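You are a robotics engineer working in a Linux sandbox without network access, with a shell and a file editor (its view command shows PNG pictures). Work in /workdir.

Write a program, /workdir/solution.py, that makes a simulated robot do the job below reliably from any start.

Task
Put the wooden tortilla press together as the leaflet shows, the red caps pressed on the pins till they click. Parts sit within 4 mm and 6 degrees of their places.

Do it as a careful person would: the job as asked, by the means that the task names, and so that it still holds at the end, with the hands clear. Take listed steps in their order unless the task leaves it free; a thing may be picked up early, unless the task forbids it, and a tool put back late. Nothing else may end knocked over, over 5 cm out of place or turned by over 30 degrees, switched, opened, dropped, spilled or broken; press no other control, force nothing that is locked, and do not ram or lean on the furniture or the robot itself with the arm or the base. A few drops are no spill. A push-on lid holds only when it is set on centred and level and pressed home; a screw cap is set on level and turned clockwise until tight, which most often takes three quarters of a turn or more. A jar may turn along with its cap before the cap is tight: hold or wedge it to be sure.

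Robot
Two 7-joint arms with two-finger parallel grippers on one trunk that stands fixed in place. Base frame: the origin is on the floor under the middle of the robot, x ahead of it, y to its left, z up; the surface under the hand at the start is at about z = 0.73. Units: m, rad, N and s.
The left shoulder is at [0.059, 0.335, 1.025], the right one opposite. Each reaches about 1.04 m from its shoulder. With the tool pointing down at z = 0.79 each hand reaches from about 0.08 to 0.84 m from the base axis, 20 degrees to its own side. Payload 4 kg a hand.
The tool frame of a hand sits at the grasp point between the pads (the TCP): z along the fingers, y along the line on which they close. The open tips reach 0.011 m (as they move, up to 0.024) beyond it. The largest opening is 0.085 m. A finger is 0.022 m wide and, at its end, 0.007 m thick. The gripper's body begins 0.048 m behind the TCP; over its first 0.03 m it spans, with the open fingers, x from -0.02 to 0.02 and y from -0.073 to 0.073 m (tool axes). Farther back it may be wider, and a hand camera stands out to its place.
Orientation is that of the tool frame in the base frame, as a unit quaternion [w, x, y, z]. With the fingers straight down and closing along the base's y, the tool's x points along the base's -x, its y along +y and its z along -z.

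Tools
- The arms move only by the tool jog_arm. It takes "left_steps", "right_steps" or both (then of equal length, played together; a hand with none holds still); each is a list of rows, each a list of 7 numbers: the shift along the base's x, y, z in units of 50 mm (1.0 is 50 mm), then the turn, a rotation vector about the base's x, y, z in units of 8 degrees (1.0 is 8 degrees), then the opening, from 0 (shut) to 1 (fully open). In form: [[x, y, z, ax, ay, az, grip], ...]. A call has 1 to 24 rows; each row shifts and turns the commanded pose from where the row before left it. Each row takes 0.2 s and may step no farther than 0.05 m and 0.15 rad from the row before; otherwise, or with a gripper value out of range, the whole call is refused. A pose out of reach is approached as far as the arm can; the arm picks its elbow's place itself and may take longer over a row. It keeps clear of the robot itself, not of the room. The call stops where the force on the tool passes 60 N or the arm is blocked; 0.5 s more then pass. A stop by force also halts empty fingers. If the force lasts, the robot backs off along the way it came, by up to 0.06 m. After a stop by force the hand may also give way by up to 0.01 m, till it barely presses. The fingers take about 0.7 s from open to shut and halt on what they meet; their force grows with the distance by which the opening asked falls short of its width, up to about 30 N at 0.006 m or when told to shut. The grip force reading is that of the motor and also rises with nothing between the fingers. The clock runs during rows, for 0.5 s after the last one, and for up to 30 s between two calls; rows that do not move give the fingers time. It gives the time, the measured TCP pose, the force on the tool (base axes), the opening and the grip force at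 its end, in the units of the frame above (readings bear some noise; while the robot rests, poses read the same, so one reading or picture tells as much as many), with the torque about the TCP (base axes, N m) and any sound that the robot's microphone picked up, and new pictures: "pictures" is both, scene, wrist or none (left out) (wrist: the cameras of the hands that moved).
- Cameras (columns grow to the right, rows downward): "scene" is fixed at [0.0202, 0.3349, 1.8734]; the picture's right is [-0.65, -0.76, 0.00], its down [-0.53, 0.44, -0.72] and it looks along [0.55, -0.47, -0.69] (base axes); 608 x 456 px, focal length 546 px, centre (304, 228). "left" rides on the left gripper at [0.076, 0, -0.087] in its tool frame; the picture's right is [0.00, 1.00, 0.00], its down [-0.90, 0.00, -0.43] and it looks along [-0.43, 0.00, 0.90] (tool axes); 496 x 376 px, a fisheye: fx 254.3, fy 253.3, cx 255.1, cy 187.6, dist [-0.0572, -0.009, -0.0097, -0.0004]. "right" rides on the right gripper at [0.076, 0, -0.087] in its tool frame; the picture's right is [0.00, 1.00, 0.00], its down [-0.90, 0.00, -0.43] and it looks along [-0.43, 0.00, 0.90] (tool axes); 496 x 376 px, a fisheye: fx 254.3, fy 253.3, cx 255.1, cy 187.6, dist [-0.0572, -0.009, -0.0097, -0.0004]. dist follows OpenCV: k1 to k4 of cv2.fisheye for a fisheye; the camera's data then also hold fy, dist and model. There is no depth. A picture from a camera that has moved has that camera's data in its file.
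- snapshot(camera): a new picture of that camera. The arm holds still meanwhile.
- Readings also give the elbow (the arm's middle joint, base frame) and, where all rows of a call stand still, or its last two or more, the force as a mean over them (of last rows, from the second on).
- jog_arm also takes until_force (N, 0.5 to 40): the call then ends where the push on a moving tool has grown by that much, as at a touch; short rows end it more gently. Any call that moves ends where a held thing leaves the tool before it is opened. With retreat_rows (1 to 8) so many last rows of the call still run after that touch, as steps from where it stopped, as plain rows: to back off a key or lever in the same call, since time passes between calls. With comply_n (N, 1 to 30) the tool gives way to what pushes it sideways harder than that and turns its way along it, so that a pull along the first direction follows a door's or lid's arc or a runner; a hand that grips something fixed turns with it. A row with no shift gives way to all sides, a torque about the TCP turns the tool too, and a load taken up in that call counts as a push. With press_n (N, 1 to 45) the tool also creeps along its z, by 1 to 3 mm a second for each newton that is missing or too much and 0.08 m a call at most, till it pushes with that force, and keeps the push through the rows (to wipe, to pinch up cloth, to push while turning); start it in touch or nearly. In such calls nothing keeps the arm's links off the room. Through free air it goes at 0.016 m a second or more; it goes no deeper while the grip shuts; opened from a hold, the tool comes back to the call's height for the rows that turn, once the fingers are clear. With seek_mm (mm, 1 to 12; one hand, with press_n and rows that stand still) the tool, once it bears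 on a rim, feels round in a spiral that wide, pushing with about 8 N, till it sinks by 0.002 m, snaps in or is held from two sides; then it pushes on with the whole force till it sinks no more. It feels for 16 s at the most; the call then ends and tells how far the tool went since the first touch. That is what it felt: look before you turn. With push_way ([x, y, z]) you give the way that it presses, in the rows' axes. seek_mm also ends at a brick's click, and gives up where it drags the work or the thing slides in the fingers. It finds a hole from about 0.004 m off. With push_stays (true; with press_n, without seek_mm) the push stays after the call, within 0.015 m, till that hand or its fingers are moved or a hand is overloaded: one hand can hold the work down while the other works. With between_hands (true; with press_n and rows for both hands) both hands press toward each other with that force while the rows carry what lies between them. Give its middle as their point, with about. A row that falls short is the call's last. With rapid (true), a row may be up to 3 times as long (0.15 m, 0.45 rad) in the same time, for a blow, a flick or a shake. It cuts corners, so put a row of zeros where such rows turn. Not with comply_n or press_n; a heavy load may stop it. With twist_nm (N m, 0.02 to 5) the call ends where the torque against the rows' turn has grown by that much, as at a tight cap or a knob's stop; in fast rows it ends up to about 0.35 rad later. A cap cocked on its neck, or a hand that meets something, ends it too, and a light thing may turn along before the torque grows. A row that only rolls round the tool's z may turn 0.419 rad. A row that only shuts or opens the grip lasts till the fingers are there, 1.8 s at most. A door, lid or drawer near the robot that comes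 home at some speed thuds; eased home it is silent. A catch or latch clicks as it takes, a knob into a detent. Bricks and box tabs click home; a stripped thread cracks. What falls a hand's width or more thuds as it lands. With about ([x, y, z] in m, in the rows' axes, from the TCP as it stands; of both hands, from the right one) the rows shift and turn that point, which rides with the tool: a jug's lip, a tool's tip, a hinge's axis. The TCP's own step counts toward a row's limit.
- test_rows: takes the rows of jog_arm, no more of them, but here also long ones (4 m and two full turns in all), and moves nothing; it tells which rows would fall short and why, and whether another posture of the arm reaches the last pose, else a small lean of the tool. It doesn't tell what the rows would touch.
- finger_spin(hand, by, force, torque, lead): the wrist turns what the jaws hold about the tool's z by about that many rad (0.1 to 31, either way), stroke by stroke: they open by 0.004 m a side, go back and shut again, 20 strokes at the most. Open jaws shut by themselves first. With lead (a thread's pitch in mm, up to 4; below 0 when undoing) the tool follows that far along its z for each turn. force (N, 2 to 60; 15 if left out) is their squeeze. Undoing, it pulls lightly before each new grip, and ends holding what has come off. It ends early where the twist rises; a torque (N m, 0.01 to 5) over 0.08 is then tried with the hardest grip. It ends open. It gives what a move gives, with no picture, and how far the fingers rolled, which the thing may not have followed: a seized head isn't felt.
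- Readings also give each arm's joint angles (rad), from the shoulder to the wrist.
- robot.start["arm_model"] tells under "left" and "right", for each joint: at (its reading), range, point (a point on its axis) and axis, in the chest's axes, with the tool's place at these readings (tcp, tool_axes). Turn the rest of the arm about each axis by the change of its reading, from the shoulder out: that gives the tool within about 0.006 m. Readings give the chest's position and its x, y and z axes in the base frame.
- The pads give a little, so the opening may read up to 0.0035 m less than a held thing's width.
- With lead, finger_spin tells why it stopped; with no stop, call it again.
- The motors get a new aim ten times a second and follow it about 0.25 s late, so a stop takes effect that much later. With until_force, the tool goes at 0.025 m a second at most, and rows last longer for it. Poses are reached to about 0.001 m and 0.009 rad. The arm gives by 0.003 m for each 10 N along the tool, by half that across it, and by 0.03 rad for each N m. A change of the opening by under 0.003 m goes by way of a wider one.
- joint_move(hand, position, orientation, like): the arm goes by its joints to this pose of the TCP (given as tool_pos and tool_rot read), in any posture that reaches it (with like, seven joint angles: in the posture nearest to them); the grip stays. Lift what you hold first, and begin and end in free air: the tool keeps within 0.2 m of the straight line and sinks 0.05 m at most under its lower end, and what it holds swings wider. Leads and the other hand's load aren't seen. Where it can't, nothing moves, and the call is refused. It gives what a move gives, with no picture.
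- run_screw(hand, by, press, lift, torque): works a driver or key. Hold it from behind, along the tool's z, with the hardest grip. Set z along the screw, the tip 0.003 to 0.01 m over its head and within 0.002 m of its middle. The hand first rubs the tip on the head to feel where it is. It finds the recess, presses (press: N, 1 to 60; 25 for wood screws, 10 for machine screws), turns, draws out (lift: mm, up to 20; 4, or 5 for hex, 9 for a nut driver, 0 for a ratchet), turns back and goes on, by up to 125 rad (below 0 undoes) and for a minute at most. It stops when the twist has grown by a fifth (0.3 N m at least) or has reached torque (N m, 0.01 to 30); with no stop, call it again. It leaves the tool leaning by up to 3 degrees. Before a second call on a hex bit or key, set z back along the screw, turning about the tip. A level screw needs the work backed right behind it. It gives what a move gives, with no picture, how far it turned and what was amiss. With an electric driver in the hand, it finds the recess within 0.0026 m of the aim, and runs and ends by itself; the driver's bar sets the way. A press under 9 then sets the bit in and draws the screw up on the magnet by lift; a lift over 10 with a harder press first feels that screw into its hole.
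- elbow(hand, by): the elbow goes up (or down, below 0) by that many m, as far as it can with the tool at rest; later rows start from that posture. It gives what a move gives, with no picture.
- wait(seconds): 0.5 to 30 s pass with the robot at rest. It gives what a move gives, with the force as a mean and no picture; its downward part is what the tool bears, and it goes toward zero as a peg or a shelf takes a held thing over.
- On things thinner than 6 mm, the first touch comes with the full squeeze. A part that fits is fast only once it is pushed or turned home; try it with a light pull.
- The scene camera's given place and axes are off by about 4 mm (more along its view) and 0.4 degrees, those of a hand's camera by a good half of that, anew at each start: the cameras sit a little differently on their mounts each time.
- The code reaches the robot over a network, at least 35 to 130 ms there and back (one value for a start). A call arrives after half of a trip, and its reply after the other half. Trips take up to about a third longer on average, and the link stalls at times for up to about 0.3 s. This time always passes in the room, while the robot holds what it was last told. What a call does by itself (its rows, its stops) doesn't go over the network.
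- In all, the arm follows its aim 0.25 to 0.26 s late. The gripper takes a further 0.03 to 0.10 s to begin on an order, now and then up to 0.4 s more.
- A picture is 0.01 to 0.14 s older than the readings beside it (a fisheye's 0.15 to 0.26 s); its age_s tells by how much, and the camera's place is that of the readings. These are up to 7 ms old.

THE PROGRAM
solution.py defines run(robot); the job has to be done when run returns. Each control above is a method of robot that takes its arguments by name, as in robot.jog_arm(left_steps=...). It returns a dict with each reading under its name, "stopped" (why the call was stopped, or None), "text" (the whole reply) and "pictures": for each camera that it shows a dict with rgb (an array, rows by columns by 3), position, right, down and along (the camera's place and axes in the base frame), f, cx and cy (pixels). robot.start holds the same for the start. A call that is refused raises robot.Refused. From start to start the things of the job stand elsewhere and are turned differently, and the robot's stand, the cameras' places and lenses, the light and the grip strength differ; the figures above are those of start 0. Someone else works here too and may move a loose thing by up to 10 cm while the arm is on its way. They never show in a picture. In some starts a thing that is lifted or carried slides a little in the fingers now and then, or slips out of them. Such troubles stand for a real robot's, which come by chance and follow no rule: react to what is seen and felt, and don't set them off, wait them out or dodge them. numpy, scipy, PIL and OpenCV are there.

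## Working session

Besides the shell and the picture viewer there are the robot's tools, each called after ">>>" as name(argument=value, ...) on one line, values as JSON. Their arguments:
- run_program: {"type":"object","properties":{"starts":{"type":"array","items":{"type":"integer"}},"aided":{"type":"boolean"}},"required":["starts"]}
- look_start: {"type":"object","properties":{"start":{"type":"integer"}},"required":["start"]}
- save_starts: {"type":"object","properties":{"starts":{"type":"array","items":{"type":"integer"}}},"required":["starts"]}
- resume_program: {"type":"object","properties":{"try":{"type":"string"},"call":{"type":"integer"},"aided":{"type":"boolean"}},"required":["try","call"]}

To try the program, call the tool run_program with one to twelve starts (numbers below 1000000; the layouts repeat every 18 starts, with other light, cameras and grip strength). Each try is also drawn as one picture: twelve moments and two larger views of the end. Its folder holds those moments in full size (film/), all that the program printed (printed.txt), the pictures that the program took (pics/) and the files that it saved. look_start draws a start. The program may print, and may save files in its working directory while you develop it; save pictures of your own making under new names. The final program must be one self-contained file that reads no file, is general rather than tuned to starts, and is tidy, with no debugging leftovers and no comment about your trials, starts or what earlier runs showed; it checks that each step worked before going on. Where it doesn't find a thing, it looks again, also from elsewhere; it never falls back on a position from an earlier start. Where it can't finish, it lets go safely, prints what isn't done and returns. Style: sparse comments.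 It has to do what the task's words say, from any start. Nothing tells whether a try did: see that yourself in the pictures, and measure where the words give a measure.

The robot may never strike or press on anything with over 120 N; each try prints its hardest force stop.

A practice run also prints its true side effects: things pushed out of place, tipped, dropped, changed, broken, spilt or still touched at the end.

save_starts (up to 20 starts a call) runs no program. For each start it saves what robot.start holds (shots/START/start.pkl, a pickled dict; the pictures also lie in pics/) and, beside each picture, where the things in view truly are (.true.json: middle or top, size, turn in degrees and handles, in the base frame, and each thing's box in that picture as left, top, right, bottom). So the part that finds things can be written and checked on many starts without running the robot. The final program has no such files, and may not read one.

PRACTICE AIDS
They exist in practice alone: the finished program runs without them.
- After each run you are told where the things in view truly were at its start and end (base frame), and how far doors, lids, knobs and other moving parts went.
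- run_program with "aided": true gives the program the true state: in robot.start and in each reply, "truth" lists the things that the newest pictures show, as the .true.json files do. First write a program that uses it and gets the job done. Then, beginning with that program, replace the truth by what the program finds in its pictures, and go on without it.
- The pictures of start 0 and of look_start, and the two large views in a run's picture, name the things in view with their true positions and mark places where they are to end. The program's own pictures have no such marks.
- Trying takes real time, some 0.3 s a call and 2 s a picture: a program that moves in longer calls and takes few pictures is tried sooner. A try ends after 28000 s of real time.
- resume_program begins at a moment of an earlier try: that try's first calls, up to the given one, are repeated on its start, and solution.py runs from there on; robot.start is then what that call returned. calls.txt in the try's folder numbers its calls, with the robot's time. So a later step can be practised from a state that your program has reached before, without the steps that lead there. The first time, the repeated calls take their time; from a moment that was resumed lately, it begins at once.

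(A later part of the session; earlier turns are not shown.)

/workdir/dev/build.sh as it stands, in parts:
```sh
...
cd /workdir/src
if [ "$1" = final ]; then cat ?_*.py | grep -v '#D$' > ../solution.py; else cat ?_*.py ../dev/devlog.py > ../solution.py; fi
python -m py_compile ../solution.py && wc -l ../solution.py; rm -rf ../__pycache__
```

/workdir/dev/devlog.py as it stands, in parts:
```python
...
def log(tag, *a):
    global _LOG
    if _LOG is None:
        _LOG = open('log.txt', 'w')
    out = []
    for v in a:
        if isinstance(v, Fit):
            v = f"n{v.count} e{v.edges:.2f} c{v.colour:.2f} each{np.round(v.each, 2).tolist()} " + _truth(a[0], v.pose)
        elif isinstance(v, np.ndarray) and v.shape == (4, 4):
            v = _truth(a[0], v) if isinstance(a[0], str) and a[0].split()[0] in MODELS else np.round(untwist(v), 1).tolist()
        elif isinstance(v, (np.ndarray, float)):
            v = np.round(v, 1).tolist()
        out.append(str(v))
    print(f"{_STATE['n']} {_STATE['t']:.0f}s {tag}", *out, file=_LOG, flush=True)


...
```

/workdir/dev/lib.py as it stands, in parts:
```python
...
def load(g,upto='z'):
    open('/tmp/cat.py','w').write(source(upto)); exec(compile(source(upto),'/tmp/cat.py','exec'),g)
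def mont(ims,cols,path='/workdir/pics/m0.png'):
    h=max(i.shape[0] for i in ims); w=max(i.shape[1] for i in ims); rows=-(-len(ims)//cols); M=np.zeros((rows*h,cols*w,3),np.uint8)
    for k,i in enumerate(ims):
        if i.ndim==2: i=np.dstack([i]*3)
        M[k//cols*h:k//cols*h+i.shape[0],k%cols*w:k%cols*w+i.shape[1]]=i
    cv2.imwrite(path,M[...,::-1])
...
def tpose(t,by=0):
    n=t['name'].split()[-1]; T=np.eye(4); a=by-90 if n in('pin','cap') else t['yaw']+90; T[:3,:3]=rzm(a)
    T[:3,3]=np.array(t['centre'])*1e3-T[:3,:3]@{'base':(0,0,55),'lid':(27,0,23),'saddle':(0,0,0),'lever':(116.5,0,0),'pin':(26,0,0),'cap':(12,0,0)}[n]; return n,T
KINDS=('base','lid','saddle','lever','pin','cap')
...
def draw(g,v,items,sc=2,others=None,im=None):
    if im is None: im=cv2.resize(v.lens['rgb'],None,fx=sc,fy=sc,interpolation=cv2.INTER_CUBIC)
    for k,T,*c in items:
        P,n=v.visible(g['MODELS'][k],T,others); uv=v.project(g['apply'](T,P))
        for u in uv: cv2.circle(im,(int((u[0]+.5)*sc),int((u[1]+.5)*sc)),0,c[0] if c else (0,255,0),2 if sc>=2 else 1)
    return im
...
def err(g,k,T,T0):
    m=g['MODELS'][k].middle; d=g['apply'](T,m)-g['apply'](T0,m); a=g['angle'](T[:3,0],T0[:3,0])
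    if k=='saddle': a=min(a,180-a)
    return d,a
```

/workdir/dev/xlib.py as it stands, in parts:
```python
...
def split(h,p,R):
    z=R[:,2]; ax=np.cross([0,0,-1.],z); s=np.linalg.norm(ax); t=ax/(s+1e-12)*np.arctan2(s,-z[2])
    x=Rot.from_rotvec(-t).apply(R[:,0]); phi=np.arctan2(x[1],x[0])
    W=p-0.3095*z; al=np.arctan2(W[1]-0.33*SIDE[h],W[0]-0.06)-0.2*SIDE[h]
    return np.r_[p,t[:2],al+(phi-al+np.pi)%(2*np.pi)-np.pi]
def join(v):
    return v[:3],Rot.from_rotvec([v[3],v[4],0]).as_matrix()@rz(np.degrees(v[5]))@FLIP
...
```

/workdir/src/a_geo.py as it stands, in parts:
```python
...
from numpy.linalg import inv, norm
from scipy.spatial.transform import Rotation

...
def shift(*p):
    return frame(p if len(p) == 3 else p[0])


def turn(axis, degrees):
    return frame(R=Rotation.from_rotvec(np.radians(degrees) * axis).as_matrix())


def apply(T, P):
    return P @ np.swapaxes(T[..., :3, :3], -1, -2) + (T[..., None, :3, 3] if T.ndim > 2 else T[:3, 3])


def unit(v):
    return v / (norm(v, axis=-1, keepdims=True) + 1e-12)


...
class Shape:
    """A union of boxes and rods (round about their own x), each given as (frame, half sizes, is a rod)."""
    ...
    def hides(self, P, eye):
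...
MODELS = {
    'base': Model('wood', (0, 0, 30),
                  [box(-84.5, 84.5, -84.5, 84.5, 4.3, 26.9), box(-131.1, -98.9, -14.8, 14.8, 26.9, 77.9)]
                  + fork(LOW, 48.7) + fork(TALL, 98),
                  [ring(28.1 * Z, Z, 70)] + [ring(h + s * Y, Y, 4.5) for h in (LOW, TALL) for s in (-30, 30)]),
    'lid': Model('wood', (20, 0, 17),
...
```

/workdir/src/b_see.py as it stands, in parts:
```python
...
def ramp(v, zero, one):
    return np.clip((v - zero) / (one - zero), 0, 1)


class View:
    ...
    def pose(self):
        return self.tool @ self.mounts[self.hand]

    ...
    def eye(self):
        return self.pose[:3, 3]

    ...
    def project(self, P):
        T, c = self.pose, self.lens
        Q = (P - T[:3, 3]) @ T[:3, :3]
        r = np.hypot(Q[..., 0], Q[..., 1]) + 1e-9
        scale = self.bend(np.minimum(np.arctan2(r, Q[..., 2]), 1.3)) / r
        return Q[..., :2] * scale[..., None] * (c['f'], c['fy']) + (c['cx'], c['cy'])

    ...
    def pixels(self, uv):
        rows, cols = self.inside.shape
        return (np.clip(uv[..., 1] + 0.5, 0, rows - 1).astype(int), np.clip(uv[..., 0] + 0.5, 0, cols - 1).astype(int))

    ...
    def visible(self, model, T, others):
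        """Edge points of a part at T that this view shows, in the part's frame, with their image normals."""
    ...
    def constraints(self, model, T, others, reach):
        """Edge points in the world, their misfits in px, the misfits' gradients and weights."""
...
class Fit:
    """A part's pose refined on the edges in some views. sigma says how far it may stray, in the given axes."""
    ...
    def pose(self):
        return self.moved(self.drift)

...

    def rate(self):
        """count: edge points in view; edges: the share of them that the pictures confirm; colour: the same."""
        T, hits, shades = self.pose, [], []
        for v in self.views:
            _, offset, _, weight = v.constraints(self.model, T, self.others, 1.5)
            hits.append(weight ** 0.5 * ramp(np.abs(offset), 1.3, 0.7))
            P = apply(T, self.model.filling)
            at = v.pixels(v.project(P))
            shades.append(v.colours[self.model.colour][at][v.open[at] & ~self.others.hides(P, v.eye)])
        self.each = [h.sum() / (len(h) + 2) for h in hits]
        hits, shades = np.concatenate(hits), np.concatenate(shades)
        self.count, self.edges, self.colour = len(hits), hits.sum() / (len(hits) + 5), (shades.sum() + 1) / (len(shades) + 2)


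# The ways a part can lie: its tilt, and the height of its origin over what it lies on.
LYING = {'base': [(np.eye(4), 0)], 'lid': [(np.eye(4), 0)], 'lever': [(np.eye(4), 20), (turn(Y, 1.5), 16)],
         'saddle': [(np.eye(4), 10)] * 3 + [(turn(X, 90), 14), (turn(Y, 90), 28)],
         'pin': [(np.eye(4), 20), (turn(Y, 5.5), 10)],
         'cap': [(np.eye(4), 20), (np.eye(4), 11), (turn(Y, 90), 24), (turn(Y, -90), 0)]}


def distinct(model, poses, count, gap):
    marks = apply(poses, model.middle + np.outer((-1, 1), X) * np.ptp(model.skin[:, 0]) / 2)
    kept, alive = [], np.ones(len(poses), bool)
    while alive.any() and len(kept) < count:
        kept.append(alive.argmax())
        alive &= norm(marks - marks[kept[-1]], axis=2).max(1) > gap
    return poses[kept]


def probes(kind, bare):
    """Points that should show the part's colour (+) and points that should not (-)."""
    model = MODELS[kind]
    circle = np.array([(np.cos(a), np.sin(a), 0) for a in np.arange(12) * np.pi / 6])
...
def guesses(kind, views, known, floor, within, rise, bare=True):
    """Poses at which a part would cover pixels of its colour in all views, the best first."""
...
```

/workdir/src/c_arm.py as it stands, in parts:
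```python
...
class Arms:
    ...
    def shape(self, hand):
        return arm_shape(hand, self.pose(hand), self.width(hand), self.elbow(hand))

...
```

```bash
cd /workdir; grep -v ' fit ' runs/011_start11/log.txt | cut -c1-220; grep -v ' fit ' runs/011_start1/log.txt | cut -c1-220
```

```text
0 0s search base n870 e0.73 c0.94 each[0.69, 0.79] (716.7,168.4,795.6) yaw -0.4 pitch -0.4 roll -0.3 ERR(-1.3,0.4,-1.4) 0.6 tilt 0 6
23 50s search base n1742 e0.66 c0.93 each[0.8, 0.53, 0.68] (717.0,168.8,796.4) yaw -0.6 pitch 0.1 roll -0.0 ERR(-1.0,0.8,-0.6) 0.4 tilt 0 6
23 50s mounts {'left': [0.08, 0.55, 2.6, -0.32, 0.23, -0.18], 'right': [-0.32, -1.17, 0.84, -0.25, 0.21, -0.17]}
23 50s search lid n1295 e0.82 c0.97 each[0.78, 0.78, 0.7, 0.87, 0.89] (734.3,505.2,764.9) yaw -119.8 pitch -0.5 roll -0.3 ERR(-0.7,1.2,-0.1) 0.2 tilt 0 6
23 50s search lever n979 e0.75 c0.76 each[0.72, 0.68, 0.84, 0.74, 0.71] (719.0,23.1,760.5) yaw -0.5 pitch -0.2 roll 2.4 ERR(1.0,0.1,-1.5) 0.5 tilt 0 6
23 50s search saddle n890 e0.81 c0.97 each[0.88, 0.76, 0.68, 0.84, 0.84] (590.8,304.4,750.5) yaw 113.4 pitch -0.1 roll 0.5 ERR(-0.2,1.4,-1.5) 0.4 tilt 0 6
23 50s search cap 1 n512 e0.86 c0.83 each[0.83, 0.9, 0.85, 0.86, 0.83] (670.6,-88.7,760.8) yaw 88.9 pitch 3.3 roll -0.7 ERR(1.6,2.3,-1.2) 6
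23 50s search cap 2 n410 e0.87 c0.83 each[0.85, 0.0, 0.84, 0.88, 0.87] (610.5,-88.9,760.7) yaw 89.3 pitch 2.9 roll -1.6 ERR(1.5,2.1,-1.3) 6
23 50s search pin 1 n640 e0.74 c0.91 each[0.89, 0.68, 0.58, 0.79, 0.0] (743.7,-93.4,760.5) yaw -85.7 pitch -2.2 roll -0.5 ERR(3.7,0.6,-1.5) 14
23 50s search pin 2 n656 e0.63 c0.94 each[0.0, 0.58, 0.64, 0.64, 0.63] (926.1,301.1,737.6) yaw 94.6 pitch 2.5 roll 1.6 ERR(126.1,396.1,-24.4) 14
27 83s located base (718.2,168.7,797.8) yaw -0.4 pitch 0.0 roll -0.0 ERR(0.2,0.7,0.8) 0.6 tilt 0
33 97s located lid (734.9,503.9,764.4) yaw -119.9 pitch -0.3 roll -0.1 ERR(-0.1,-0.1,-0.6) 0.1 tilt 0
37 104s located lever (718.1,22.9,762.8) yaw -0.4 pitch -0.4 roll 2.4 ERR(0.1,-0.1,0.8) 0.6 tilt 0
41 113s located saddle (591.8,303.2,751.7) yaw 113.2 pitch -0.3 roll -0.8 ERR(0.8,0.2,-0.3) 0.2 tilt 0
45 120s located cap 1 (669.4,-90.6,761.4) yaw 89.7 pitch 5.6 roll 0.0 ERR(0.4,0.4,-0.6)
50 131s located cap 2 (608.7,-89.2,760.9) yaw 88.9 pitch 6.2 roll 0.0 ERR(-0.3,1.8,-1.1)
55 143s located pin 1 (740.3,-94.9,761.2) yaw -90.3 pitch -1.2 roll -0.0 ERR(0.3,-0.9,-0.8)
60 156s search pin 2 n248 e0.33 c0.96 each[0.36, 0.27] (878.1,185.4,747.4) yaw 87.6 pitch -4.2 roll -8.7 ERR(78.1,280.4,-14.6) 14
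65 169s search pin 2 n346 e0.45 c0.78 each[0.48, 0.43] (931.7,183.7,737.1) yaw -87.5 pitch -1.3 roll -4.1 ERR(131.7,278.7,-24.9) 14
72 188s search pin 2 n282 e0.39 c0.70 each[0.4, 0.37] (920.5,102.2,843.4) yaw -157.9 pitch -4.4 roll -2.2 ERR(120.5,197.2,81.4) 14
79 210s search pin 2 n338 e0.40 c0.86 each[0.3, 0.5] (916.3,56.9,827.3) yaw 112.8 pitch 2.6 roll -6.1 ERR(116.3,151.9,65.3) 14
84 225s search pin 2 n189 e0.55 c0.91 each[0.64, 0.46] (738.3,-87.1,753.2) yaw 92.4 pitch 6.8 roll -8.2 ERR(-1.7,6.9,-8.8) 13
89 238s search pin 2 n337 e0.71 c0.81 each[0.88, 0.53] (801.9,-95.3,761.7) yaw -88.6 pitch -1.4 roll 6.7 ERR(1.9,-0.3,-0.3) 14
93 249s located pin 2 (802.6,-94.9,760.2) yaw -86.9 pitch -3.6 roll -0.0 ERR(2.6,0.1,-1.8)
93 249s end real 363s cpu 80s
0 0s search base n1174 e0.86 c0.91 each[0.89, 0.83] (490.0,87.8,801.9) yaw 91.5 pitch -0.2 roll -1.8 ERR(-1.0,-2.2,5.9) -0.5 tilt 2 6
23 52s search base n1750 e0.62 c0.88 each[0.53, 0.84, 0.42] (491.7,89.0,794.9) yaw 91.5 pitch 0.3 roll -2.0 ERR(0.7,-1.0,-1.1) -0.5 tilt 2 6
23 52s mounts {'left': [2.19, -0.64, 5.03, 0.13, 0.07, -0.03], 'right': [-0.05, 0.83, -0.28, -0.09, -0.08, -0.1]}
23 52s search lid n1634 e0.88 c0.97 each[0.89, 0.84, 0.85, 0.89, 0.89] (529.7,410.1,767.1) yaw 127.5 pitch -0.0 roll 0.0 ERR(-0.3,-0.9,2.1) -0.5 tilt 0 6
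23 52s search lever n869 e0.83 c0.69 each[0.81, 0.78, 0.89, 0.77, 0.85] (616.5,-96.2,762.7) yaw 1.1 pitch 0.1 roll 2.0 ERR(-0.5,-0.2,0.7) 0.1 tilt 0 6
23 52s search saddle n1116 e0.84 c0.97 each[0.81, 0.95, 0.81, 0.82, 0.8] (640.2,199.4,753.2) yaw -151.0 pitch 0.2 roll 0.1 ERR(-0.8,-0.6,1.2) 0.0 tilt 0 6
23 52s search cap 1 n512 e0.90 c0.88 each[0.87, 0.91, 0.89, 0.91, 0.89] (511.5,-211.9,762.2) yaw 90.6 pitch 3.1 roll -3.2 ERR(-0.5,1.1,0.2) 6
23 52s search cap 2 n474 e0.85 c0.85 each[0.88, 0.84, 0.86, 0.35, 0.83] (571.6,-211.2,762.0) yaw -88.5 pitch -3.4 roll 0.3 ERR(-0.4,0.8,0.0) 6
23 52s search pin 1 n540 e0.67 c0.99 each[0.65, 0.69, 0.67, 0.0, 0.0] (846.4,-104.2,738.9) yaw 93.4 pitch 2.8 roll -6.6 ERR(143.4,106.8,-23.1) 14
23 52s search pin 2 n501 e0.66 c0.95 each[0.0, 0.65, 0.68, 0.0, 0.65] (846.0,227.2,743.8) yaw 73.6 pitch -11.4 roll -0.7 ERR(143.0,438.2,-18.2) 14
28 92s located base (491.8,89.6,796.6) yaw 91.4 pitch 0.0 roll -1.6 ERR(0.8,-0.4,0.6) -0.6 tilt 2
34 104s located lid (529.7,411.2,766.7) yaw 127.5 pitch 0.5 roll -0.1 ERR(-0.3,0.2,1.7) -0.5 tilt 0
40 116s located lever (616.7,-96.1,762.9) yaw 1.1 pitch 0.1 roll 0.9 ERR(-0.3,-0.1,0.9) 0.1 tilt 0
45 127s located saddle (640.7,198.8,753.2) yaw -151.0 pitch 0.3 roll -0.2 ERR(-0.3,-1.2,1.2) -0.0 tilt 0
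51 140s located cap 1 (512.1,-213.9,762.1) yaw 91.4 pitch 3.3 roll 0.0 ERR(0.1,-0.9,0.1)
56 152s located cap 2 (571.4,-212.1,762.6) yaw -86.4 pitch -3.5 roll -0.0 ERR(-0.6,-0.1,0.6)
63 170s search pin 1 n239 e0.64 c0.91 each[0.58, 0.67] (901.3,41.0,797.7) yaw 78.0 pitch -27.5 roll 13.6 ERR(198.3,252.0,35.7) 14
71 193s located pin 1 (902.5,36.8,796.2) yaw 76.0 pitch -28.2 roll 0.0 ERR(199.5,247.8,34.2)
78 211s search pin 2 n286 e0.35 c0.84 each[0.32, 0.42] (772.9,334.4,743.2) yaw -91.5 pitch -11.1 roll -14.1 ERR(69.9,545.4,-18.8) 14
83 226s search pin 2 n334 e0.47 c0.80 each[0.45, 0.49] (848.1,165.6,743.9) yaw 84.4 pitch -20.1 roll -5.8 ERR(145.1,376.6,-18.1) 14
88 241s search pin 2 n346 e0.45 c0.75 each[0.4, 0.5] (856.6,141.4,721.6) yaw -92.6 pitch 2.4 roll -3.8 ERR(153.6,352.4,-40.4) 14
94 259s search pin 2 n286 e0.53 c0.90 each[0.51, 0.55] (884.1,14.2,822.1) yaw 92.5 pitch 7.2 roll 6.1 ERR(181.1,225.2,60.1) 14
99 274s search pin 2 n354 e0.73 c0.93 each[0.63, 0.82] (704.3,-211.4,761.4) yaw -86.6 pitch -1.4 roll 1.1 ERR(1.3,-0.4,-0.6) 14
105 292s located pin 2 (703.1,-211.9,761.0) yaw -88.8 pitch -1.1 roll -0.0 ERR(0.1,-0.9,-1.0)
105 292s end real 403s cpu 80s
```

View /workdir/runs/011_start11/film.png

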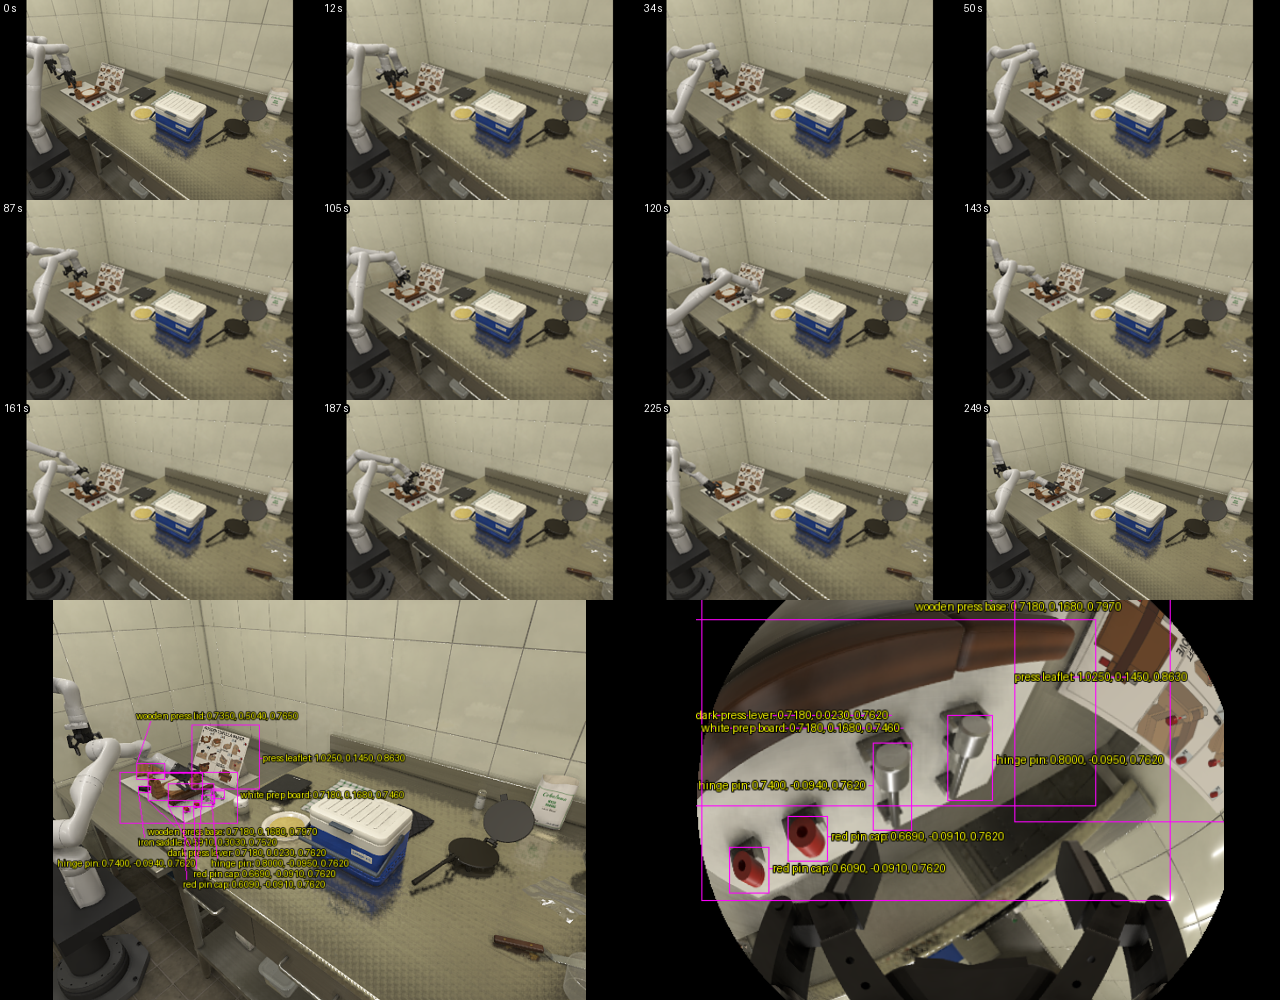

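```bash
cd /workdir; python - <<'E'
import json
for s in range(18):
    L=[]
    for c in('scene','left','right'):
        for t in json.load(open(f'shots/{s}/pics/000_{c}.true.json'))['things']:
            if not any(t['centre']==u['centre'] for u in L): L.append(t)
    if s==0: print([ (t['name'],t.get('size')) for t in L])
    print(s,*[f"{t['name'].split()[-1][:4]}({t['centre'][0]*1e3:.0f},{t['centre'][1]*1e3:.0f},{t['centre'][2]*1e3:.0f} {t['yaw']+90:.0f} t{t['tilt']})" for t in sorted(L,key=lambda t:t['name']) if t['name'].split()[-1] in('base','lid','lever','saddle','board')])
E
```

```text
[('wooden press base', [0.17, 0.28, 0.111]), ('wooden press lid', [0.156, 0.21, 0.046]), ('iron saddle', [0.028, 0.056, 0.02]), ('dark press lever', [0.028, 0.266, 0.033]), ('hinge pin', [0.022, 0.022, 0.1]), ('hinge pin', [0.022, 0.022, 0.1]), ('red pin cap', [0.022, 0.022, 0.024]), ('red pin cap', [0.022, 0.022, 0.024]), ('white prep board', [0.74, 0.33, 0.031])]
0 leve(722,-170,762 0 t0) sadd(690,115,752 0 t0) boar(720,-25,746 0 t0) base(666,-24,797 9 t0) lid(753,265,765 -31 t0)
1 leve(617,-96,762 1 t0) sadd(641,200,752 209 t0) boar(612,49,746 1 t0) base(491,90,796 92 t2) lid(530,411,765 128 t0)
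2 leve(558,0,762 2 t0) sadd(639,271,752 106 t0) boar(610,128,746 0 t0) base(610,128,797 0 t0) lid(658,474,765 76 t0)
3 leve(609,-42,759 -9 t5) sadd(691,251,752 -21 t0) boar(709,105,746 1 t0) base(709,105,797 1 t0) lid(719,423,765 53 t0)
4 leve(499,-32,757 -16 t5) sadd(738,250,752 252 t0) boar(640,106,746 -5 t0) base(543,120,797 0 t0) lid(627,458,765 193 t0)
5 leve(477,-62,754 -9 t4) sadd(603,234,752 55 t0) boar(664,73,746 1 t0) base(664,73,797 1 t0) lid(651,405,765 109 t0)
6 leve(652,-121,762 -1 t0) sadd(564,171,752 33 t0) boar(653,24,746 -1 t0) base(653,24,797 -1 t0) lid(652,384,765 182 t0)
7 leve(510,-203,744 82 t1) sadd(723,164,752 159 t0) base(712,30,797 0 t0) lid(667,357,765 252 t0)
8 leve(703,-177,762 -1 t0) sadd(700,113,752 232 t0) boar(705,-32,746 -1 t0) base(705,-32,797 -1 t0) lid(728,298,765 234 t0)
9 leve(702,-195,762 -1 t0) sadd(752,74,752 9 t0) boar(702,-50,746 -1 t0) base(702,-50,797 -1 t0) lid(701,263,765 -42 t0)
10 leve(655,33,762 -2 t0) sadd(540,310,752 127 t0) boar(657,178,746 -2 t0) base(657,178,797 -2 t0) lid(588,500,765 -81 t0)
11 leve(718,23,762 -1 t0) sadd(591,303,752 -67 t0) boar(718,168,746 -1 t0) base(718,168,797 -1 t0) lid(735,504,765 240 t0)
12 leve(610,-81,762 0 t0) sadd(701,181,752 -8 t0) boar(607,64,746 0 t0) base(607,64,797 0 t0) lid(521,359,765 150 t0)
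13 leve(608,-96,762 1 t0) sadd(471,188,752 230 t0) boar(605,49,746 1 t0) base(605,49,797 1 t0) lid(594,392,765 65 t0)
14 leve(574,-27,756 0 t1) sadd(480,297,752 138 t0) boar(617,159,746 0 t0) base(549,125,797 189 t0) lid(556,457,765 183 t0)
15 leve(698,-22,762 -3 t0) sadd(671,276,752 10 t0) boar(664,127,746 -1 t0) base(664,127,797 -1 t0) lid(605,420,765 194 t0)
16 leve(494,-151,754 160 t2) sadd(530,169,752 -83 t0) boar(664,22,746 -1 t0) base(664,22,797 -1 t0) lid(621,340,765 -58 t0)
17 leve(596,-70,762 -3 t0) sadd(670,198,752 30 t0) boar(601,75,746 -3 t0) base(601,75,797 -3 t0) lid(511,320,765 72 t0)
```

```bash
cd /workdir; cat >> dev/lib.py <<'E'
def records(run):
    f=open(f'/workdir/runs/{run}/rec.pkl','rb'); out=[]
    while True:
        try: n,kw,r=pickle.load(f)
        except Exception: return out
        out.append((n,kw,r))
def decode(r):
    return dict(r,pictures={c:dict(p,rgb=cv2.imdecode(p['rgb'],1)) for c,p in r.get('pictures',{}).items()})
class Replay:
    "views of a recorded run: .view(i) for the snapshot call i"
    def __init__(s,g,run):
        s.g=g; s.R=records(run); s.run=run
        class Rb: start=decode(s.R[0][2])
        s.arms=g['Arms'](Rb); s.snaps=[i for i,r in enumerate(s.R) if r[0]=='snapshot']; s.cache={}
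        for l in open(f'/workdir/runs/{run}/log.txt'):
            if ' mounts ' in l:
                for h,v in eval(l.split('mounts ')[1]).items(): s.arms.mounts[h]=g['CAMERA']@g['twist'](np.array(v))
    def state(s,i):
        while 'left_tool_pos' not in s.R[i][2]: i-=1
        s.arms.now=s.R[i][2]; return s.R[i][2]
    def view(s,i):
        if i not in s.cache:
            s.state(i); h=s.R[i][1]['camera']; s.cache[i]=s.arms.view(h,decode(s.R[i][2])['pictures'][h]); s.cache[i].i=i
        return s.cache[i]
    def truth(s,i=None):
        L=[]
        for r in (s.R if i is None else [s.R[i]]):
            for t in r[2].get('truth') or []:
                if not any(t['name']==u['name'] and np.linalg.norm(np.subtract(t['centre'],u['centre']))<.01 for u in L): L.append(t)
        by=([t['yaw']+90 for t in L if 'board' in t['name']]+[0])[0]
        return [tpose(t,by) for t in L if t['name'].split()[-1] in KINDS]
E
cat > dev/t3.py <<'E'
exec(open('/workdir/dev/lib.py').read()); load(globals(),'d')
R=Replay(globals(),'011_start1'); print(R.snaps); tr=R.truth(); print([(k,T[:3,3].round()) for k,T in tr])
print([ (t['name'],t['tilt'],t['yaw']) for t in R.R[R.snaps[-1]][2]['truth']])
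others=Shape()
ims=[]
for i in R.snaps[-6:]+R.snaps[16:18]+R.snaps[20:21]:
    v=R.view(i); ims.append(draw(globals(),v,[(k,T) for k,T in tr if k in('pin','cap')],1,others))
mont(ims,3)
E
python dev/t3.py
```

```text
[2, 4, 7, 10, 14, 16, 19, 23, 25, 28, 30, 34, 37, 40, 42, 45, 49, 51, 53, 56, 59, 63, 67, 71, 73, 78, 80, 83, 85, 88, 90, 94, 96, 99, 102, 105]
[('base', array([491.,  90., 741.])), ('lid', array([547., 390., 742.])), ('saddle', array([641., 200., 752.])), ('lever', array([501., -98., 762.])), ('pin', array([ 703., -185.,  762.])), ('pin', array([ 643., -186.,  762.])), ('cap', array([ 572., -200.,  762.])), ('cap', array([ 512., -201.,  762.]))]
[('wooden press base', 2, 2.0), ('wooden press lid', 0, 38.0), ('iron saddle', 0, 119.0), ('dark press lever', 0, -89.0), ('hinge pin', 90, -4.0), ('hinge pin', 90, -4.0), ('red pin cap', 90, 1.0), ('red pin cap', 90, 1.0), ('press leaflet', 0, -91.0), ('white prep board', 0, -89.0)]
```

View /workdir/pics/m0.png

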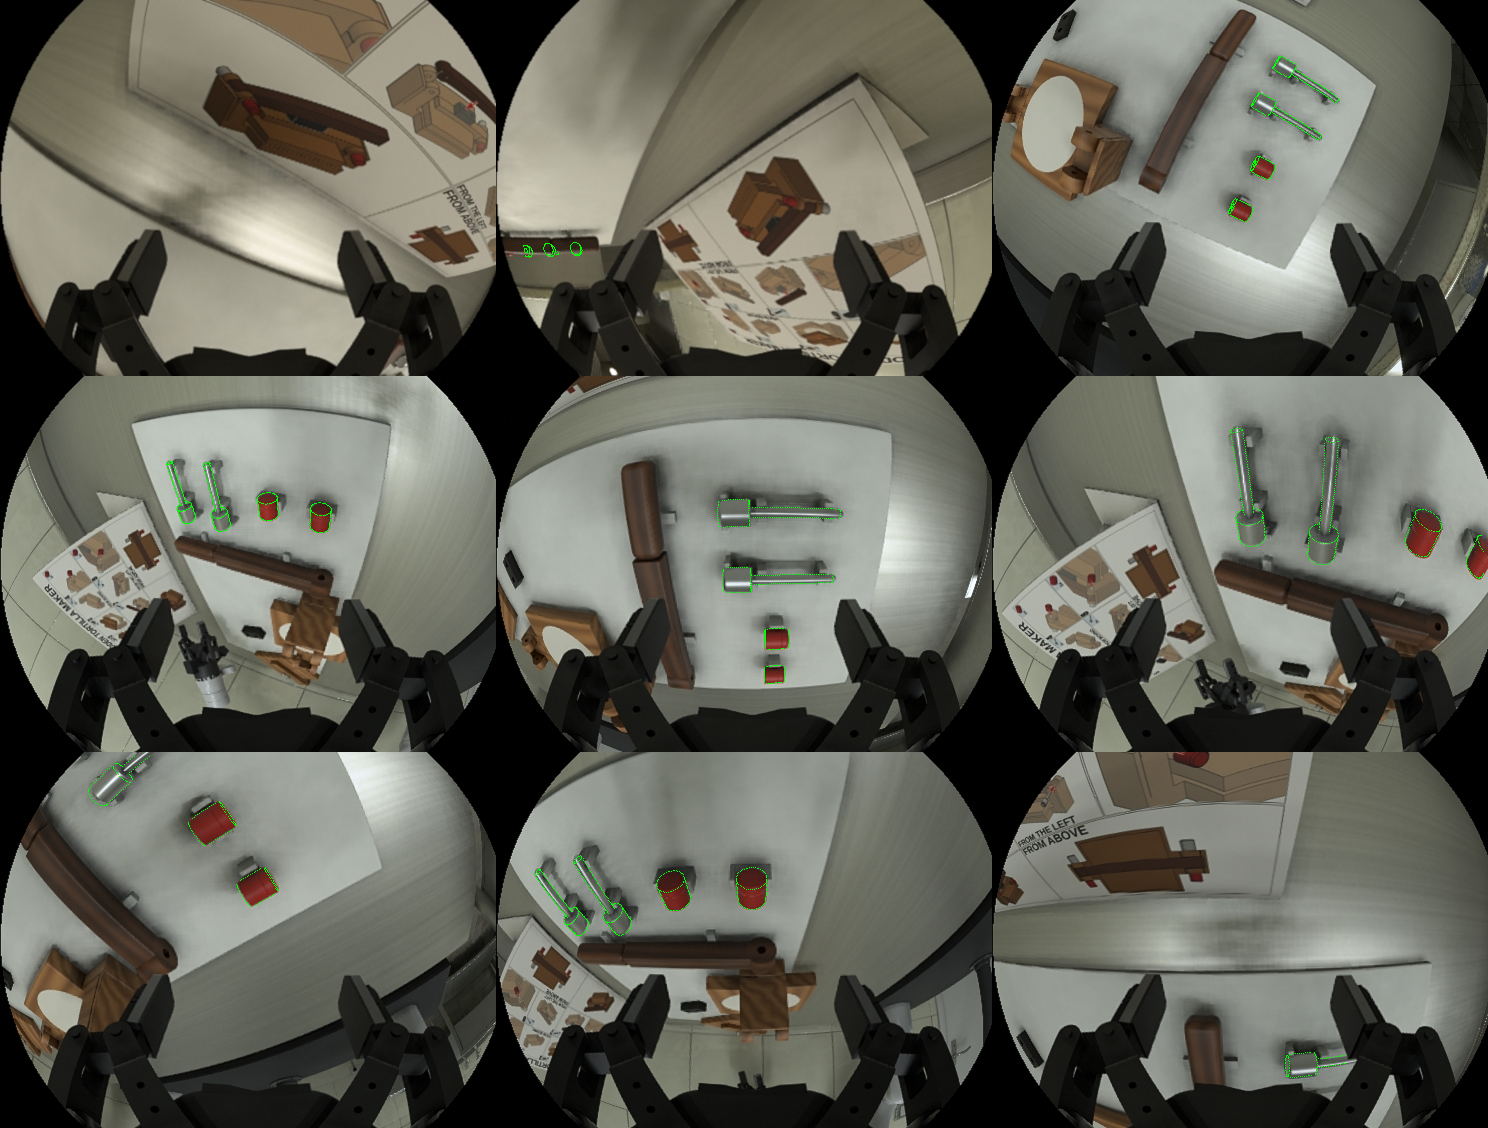

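```bash
cd /workdir; python - <<'E'
import re
p='src/b_see.py'; s=open(p).read()
old=s[s.index("    def rate(self):"):s.index("# The ways a part can lie")]
new='''    def rate(self):
        """The share of the edges in view that the pictures confirm: in all, in each view, and in the
        direction that is worst off; and the share of the part that shows its colour."""
        T, hits, ways, shades = self.pose, [], [], []
        for v in self.views:
            _, offset, slope, weight = v.constraints(self.model, T, self.others, 1.5)
            hits.append(weight ** 0.5 * ramp(np.abs(offset), 1.3, 0.7))
            ways.append(unit(slope)[:, :2])
            P = apply(T, self.model.filling)
            at = v.pixels(v.project(P))
            shades.append(v.colours[self.model.colour][at][v.open[at] & ~self.others.hides(P, v.eye)])
        self.each = [h.sum() / (len(h) + 2) for h in hits]
        hits, ways, shades = map(np.concatenate, (hits, ways, shades))
        self.count, self.edges = len(hits), hits.sum() / (len(hits) + 5)
        self.worst = eigvalsh(ways.T * hits @ ways + 0.5 * np.eye(2), ways.T @ ways + np.eye(2))[0]
        self.colour = (shades.sum() + 1) / (len(shades) + 2)


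def mouth_first(T, views):
    """A cap's pose, turned end for end if the views show its hole at the other end."""
    circle = 7.5 * np.array([(0, np.cos(a), np.sin(a)) for a in np.arange(8) * np.pi / 4])
    vote = 0
    for v in views:
        for x, sign in ((0.3, 1), (23.7, -1)):
            P = apply(T, np.r_[0.2 * circle, circle] + x * X)
            facing, at = -sign * T[:3, 0] @ unit(v.eye - P[0]), v.pixels(v.project(P))
            if facing > 0.3 and v.open[at].all():
                red = v.lens['rgb'][at][:, 0] + 3.0
                vote += sign * facing * (0.75 - min(np.median(red[:8]) / np.median(red[8:]), 1))
    return T if vote >= 0 else T @ shift(24 * X) @ turn(Z, 180)


'''
s=s.replace(old,new); open(p,'w').write(s)
p='src/a_geo.py'; s=open(p).read()
s=s.replace("from scipy.spatial","from scipy.linalg import eigvalsh\nfrom scipy.spatial"); open(p,'w').write(s)
p='dev/devlog.py'; s=open(p).read()
s=s.replace("e{v.edges:.2f} c","e{v.edges:.2f} w{v.worst:.2f} c"); open(p,'w').write(s)
E
cat > dev/t3.py <<'E'
exec(open('/workdir/dev/lib.py').read()); load(globals(),'d')
for run,pairs in(('011_start1',[(49,51),(53,56),(59,63),(67,71),(73,78),(80,83),(85,88),(90,94),(96,99),(102,105)]),('011_start11',None)):
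    R=Replay(globals(),run); tr=R.truth()
    pairs=pairs or list(zip(R.snaps[16::2],R.snaps[17::2]))
    known=[(MODELS[k],T) for k,T in tr if k!='pin']; others=sum((m.shape.at(T) for m,T in known),Shape())
    for pr in pairs:
        vs=[R.view(i) for i in pr]
        G=guesses('pin',vs,known,742,lambda P:(P[:,0]>280)&(P[:,0]<920)&(abs(P[:,1])<600),60)
        out=[]
        for T in G:
            f=Fit(MODELS['pin'],T,vs,others,(3,3,3,3,3,5))
            if f.count<20: continue
            d=min(norm(err(globals(),'pin',f.pose,U)[0])+err(globals(),'pin',f.pose,U)[1]/3 for k,U in tr if k=='pin')
            low=apply(f.pose,MODELS['pin'].skin)[:,2].min()-742
            if f.edges>.5: out.append((f.edges,f"{'T' if d<4 else 'n' if d<30 else 'F'} e{f.edges:.2f} w{f.worst:.2f} m{min(f.each):.2f} low{low:.0f}"))
        print(pr,' | '.join(o[1] for o in sorted(out)[::-1][:6]))
        for k,U in tr:
            if k=='cap':
                f=Fit(MODELS['cap'],U,vs,Shape(),(3,3,3,10,10,15))
                if min(f.each)>.5: print('   cap e%.2f w%.2f'%(f.edges,f.worst),[bool(mouth_first(T,vs)[1,0]<0) for T in(f.pose,f.pose@shift(24*X)@turn(Z,180))])
E
python dev/t3.py
```

```text
(49, 51) n e0.63 w0.58 m0.53 low11 | F e0.58 w0.27 m0.49 low11 | F e0.54 w0.31 m0.53 low-14 | n e0.51 w0.46 m0.49 low13
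   cap e0.78 w0.79 [True, True]
   cap e0.76 w0.80 [True, True]
(53, 56) n e0.68 w0.52 m0.56 low16 | n e0.67 w0.56 m0.63 low9 | n e0.55 w0.47 m0.53 low9 | n e0.55 w0.44 m0.48 low11 | F e0.51 w0.40 m0.47 low-2 | F e0.51 w0.40 m0.47 low-11
   cap e0.82 w0.84 [True, True]
   cap e0.78 w0.79 [True, True]
(59, 63) F e0.59 w0.48 m0.48 low30 | F e0.59 w0.58 m0.58 low37 | F e0.53 w0.42 m0.53 low61 | F e0.53 w0.50 m0.51 low51 | F e0.52 w0.49 m0.52 low42 | F e0.50 w0.46 m0.48 low62
(67, 71) F e0.63 w0.65 m0.60 low8 | F e0.59 w0.58 m0.59 low18 | F e0.58 w0.54 m0.56 low53 | F e0.55 w0.55 m0.50 low14 | F e0.52 w0.38 m0.50 low1
(73, 78) 
(80, 83) 
(85, 88) 
(90, 94) F e0.63 w0.60 m0.58 low68 | F e0.61 w0.49 m0.44 low75 | F e0.51 w0.23 m0.36 low43
(96, 99) T e0.70 w0.68 m0.66 low9 | n e0.67 w0.54 m0.56 low12 | n e0.65 w0.62 m0.64 low5 | n e0.65 w0.54 m0.56 low3 | n e0.61 w0.62 m0.53 low-9 | F e0.60 w0.54 m0.60 low0
   cap e0.82 w0.79 [True, True]
   cap e0.79 w0.75 [True, True]
(102, 105) T e0.72 w0.66 m0.69 low8 | T e0.72 w0.65 m0.66 low8 | F e0.57 w0.41 m0.56 low-16 | n e0.53 w0.52 m0.48 low-2
   cap e0.80 w0.82 [True, True]
   cap e0.91 w0.91 [True, False]
(43, 45) n e0.54 w0.46 m0.50 low-4 | F e0.50 w0.38 m0.44 low5 | F e0.50 w0.35 m0.50 low16
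   cap e0.76 w0.75 [True, True]
   cap e0.76 w0.77 [True, True]
(47, 50) 
   cap e0.73 w0.71 [True, True]
   cap e0.74 w0.68 [True, True]
(52, 55) T e0.75 w0.71 m0.70 low9 | T e0.74 w0.68 m0.70 low9 | T e0.74 w0.69 m0.69 low9 | T e0.69 w0.64 m0.60 low9 | n e0.54 w0.48 m0.46 low-18 | F e0.51 w0.35 m0.44 low-4
   cap e0.86 w0.83 [True, True]
   cap e0.87 w0.85 [True, True]
(57, 60) F e0.51 w0.49 m0.00 low6
(62, 65) 
(67, 72) 
(75, 79) 
(82, 84) T e0.77 w0.71 m0.76 low9 | n e0.58 w0.49 m0.55 low9 | F e0.57 w0.47 m0.55 low1 | F e0.56 w0.47 m0.56 low1 | n e0.55 w0.50 m0.50 low3 | F e0.55 w0.49 m0.42 low-13
   cap e0.71 w0.71 [True, True]
   cap e0.81 w0.76 [True, True]
(86, 89) T e0.72 w0.60 m0.57 low10 | T e0.71 w0.64 m0.62 low10
   cap e0.90 w0.88 [True, True]
   cap e0.90 w0.88 [True, True]
(91, 93) n e0.68 w0.48 m0.53 low9
   cap e0.84 w0.77 [True, True]
   cap e0.86 w0.75 [True, True]
```

```bash
cd /workdir; cat > dev/t4.py <<'E'
exec(open('/workdir/dev/lib.py').read()); load(globals(),'d')
ims=[]
for run,idx in(('011_start1',(53,56,102,105)),('011_start11',(52,55,91,93))):
    R=Replay(globals(),run); tr=R.truth(); pins=[T for k,T in tr if k=='pin']
    for i in idx:
        v=R.view(i); T=min(pins,key=lambda T:norm(v.project(apply(T,26*X))-(255,150)))
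        c=v.project(apply(T,26*X)); d=v.project(apply(T,73*X))-v.project(apply(T,-23*X)); a=np.degrees(np.arctan2(d[1],d[0]))
        M=cv2.getRotationMatrix2D(tuple(map(float,c)),a,4.5); M[:,2]+=np.array([370,110])-c
        im=cv2.warpAffine(v.lens['rgb'],M,(740,220),flags=cv2.INTER_CUBIC)
        P,n=v.visible(MODELS['pin'],T,Shape()); uv=v.project(apply(T,P))@M[:,:2].T+M[:,2]
        for u in uv[::2]: cv2.circle(im,(int(u[0]),int(u[1])),1,(0,255,0),-1)
        ims.append(im)
mont(ims,2)
E
python dev/t4.py
```

```text
(no output)
```

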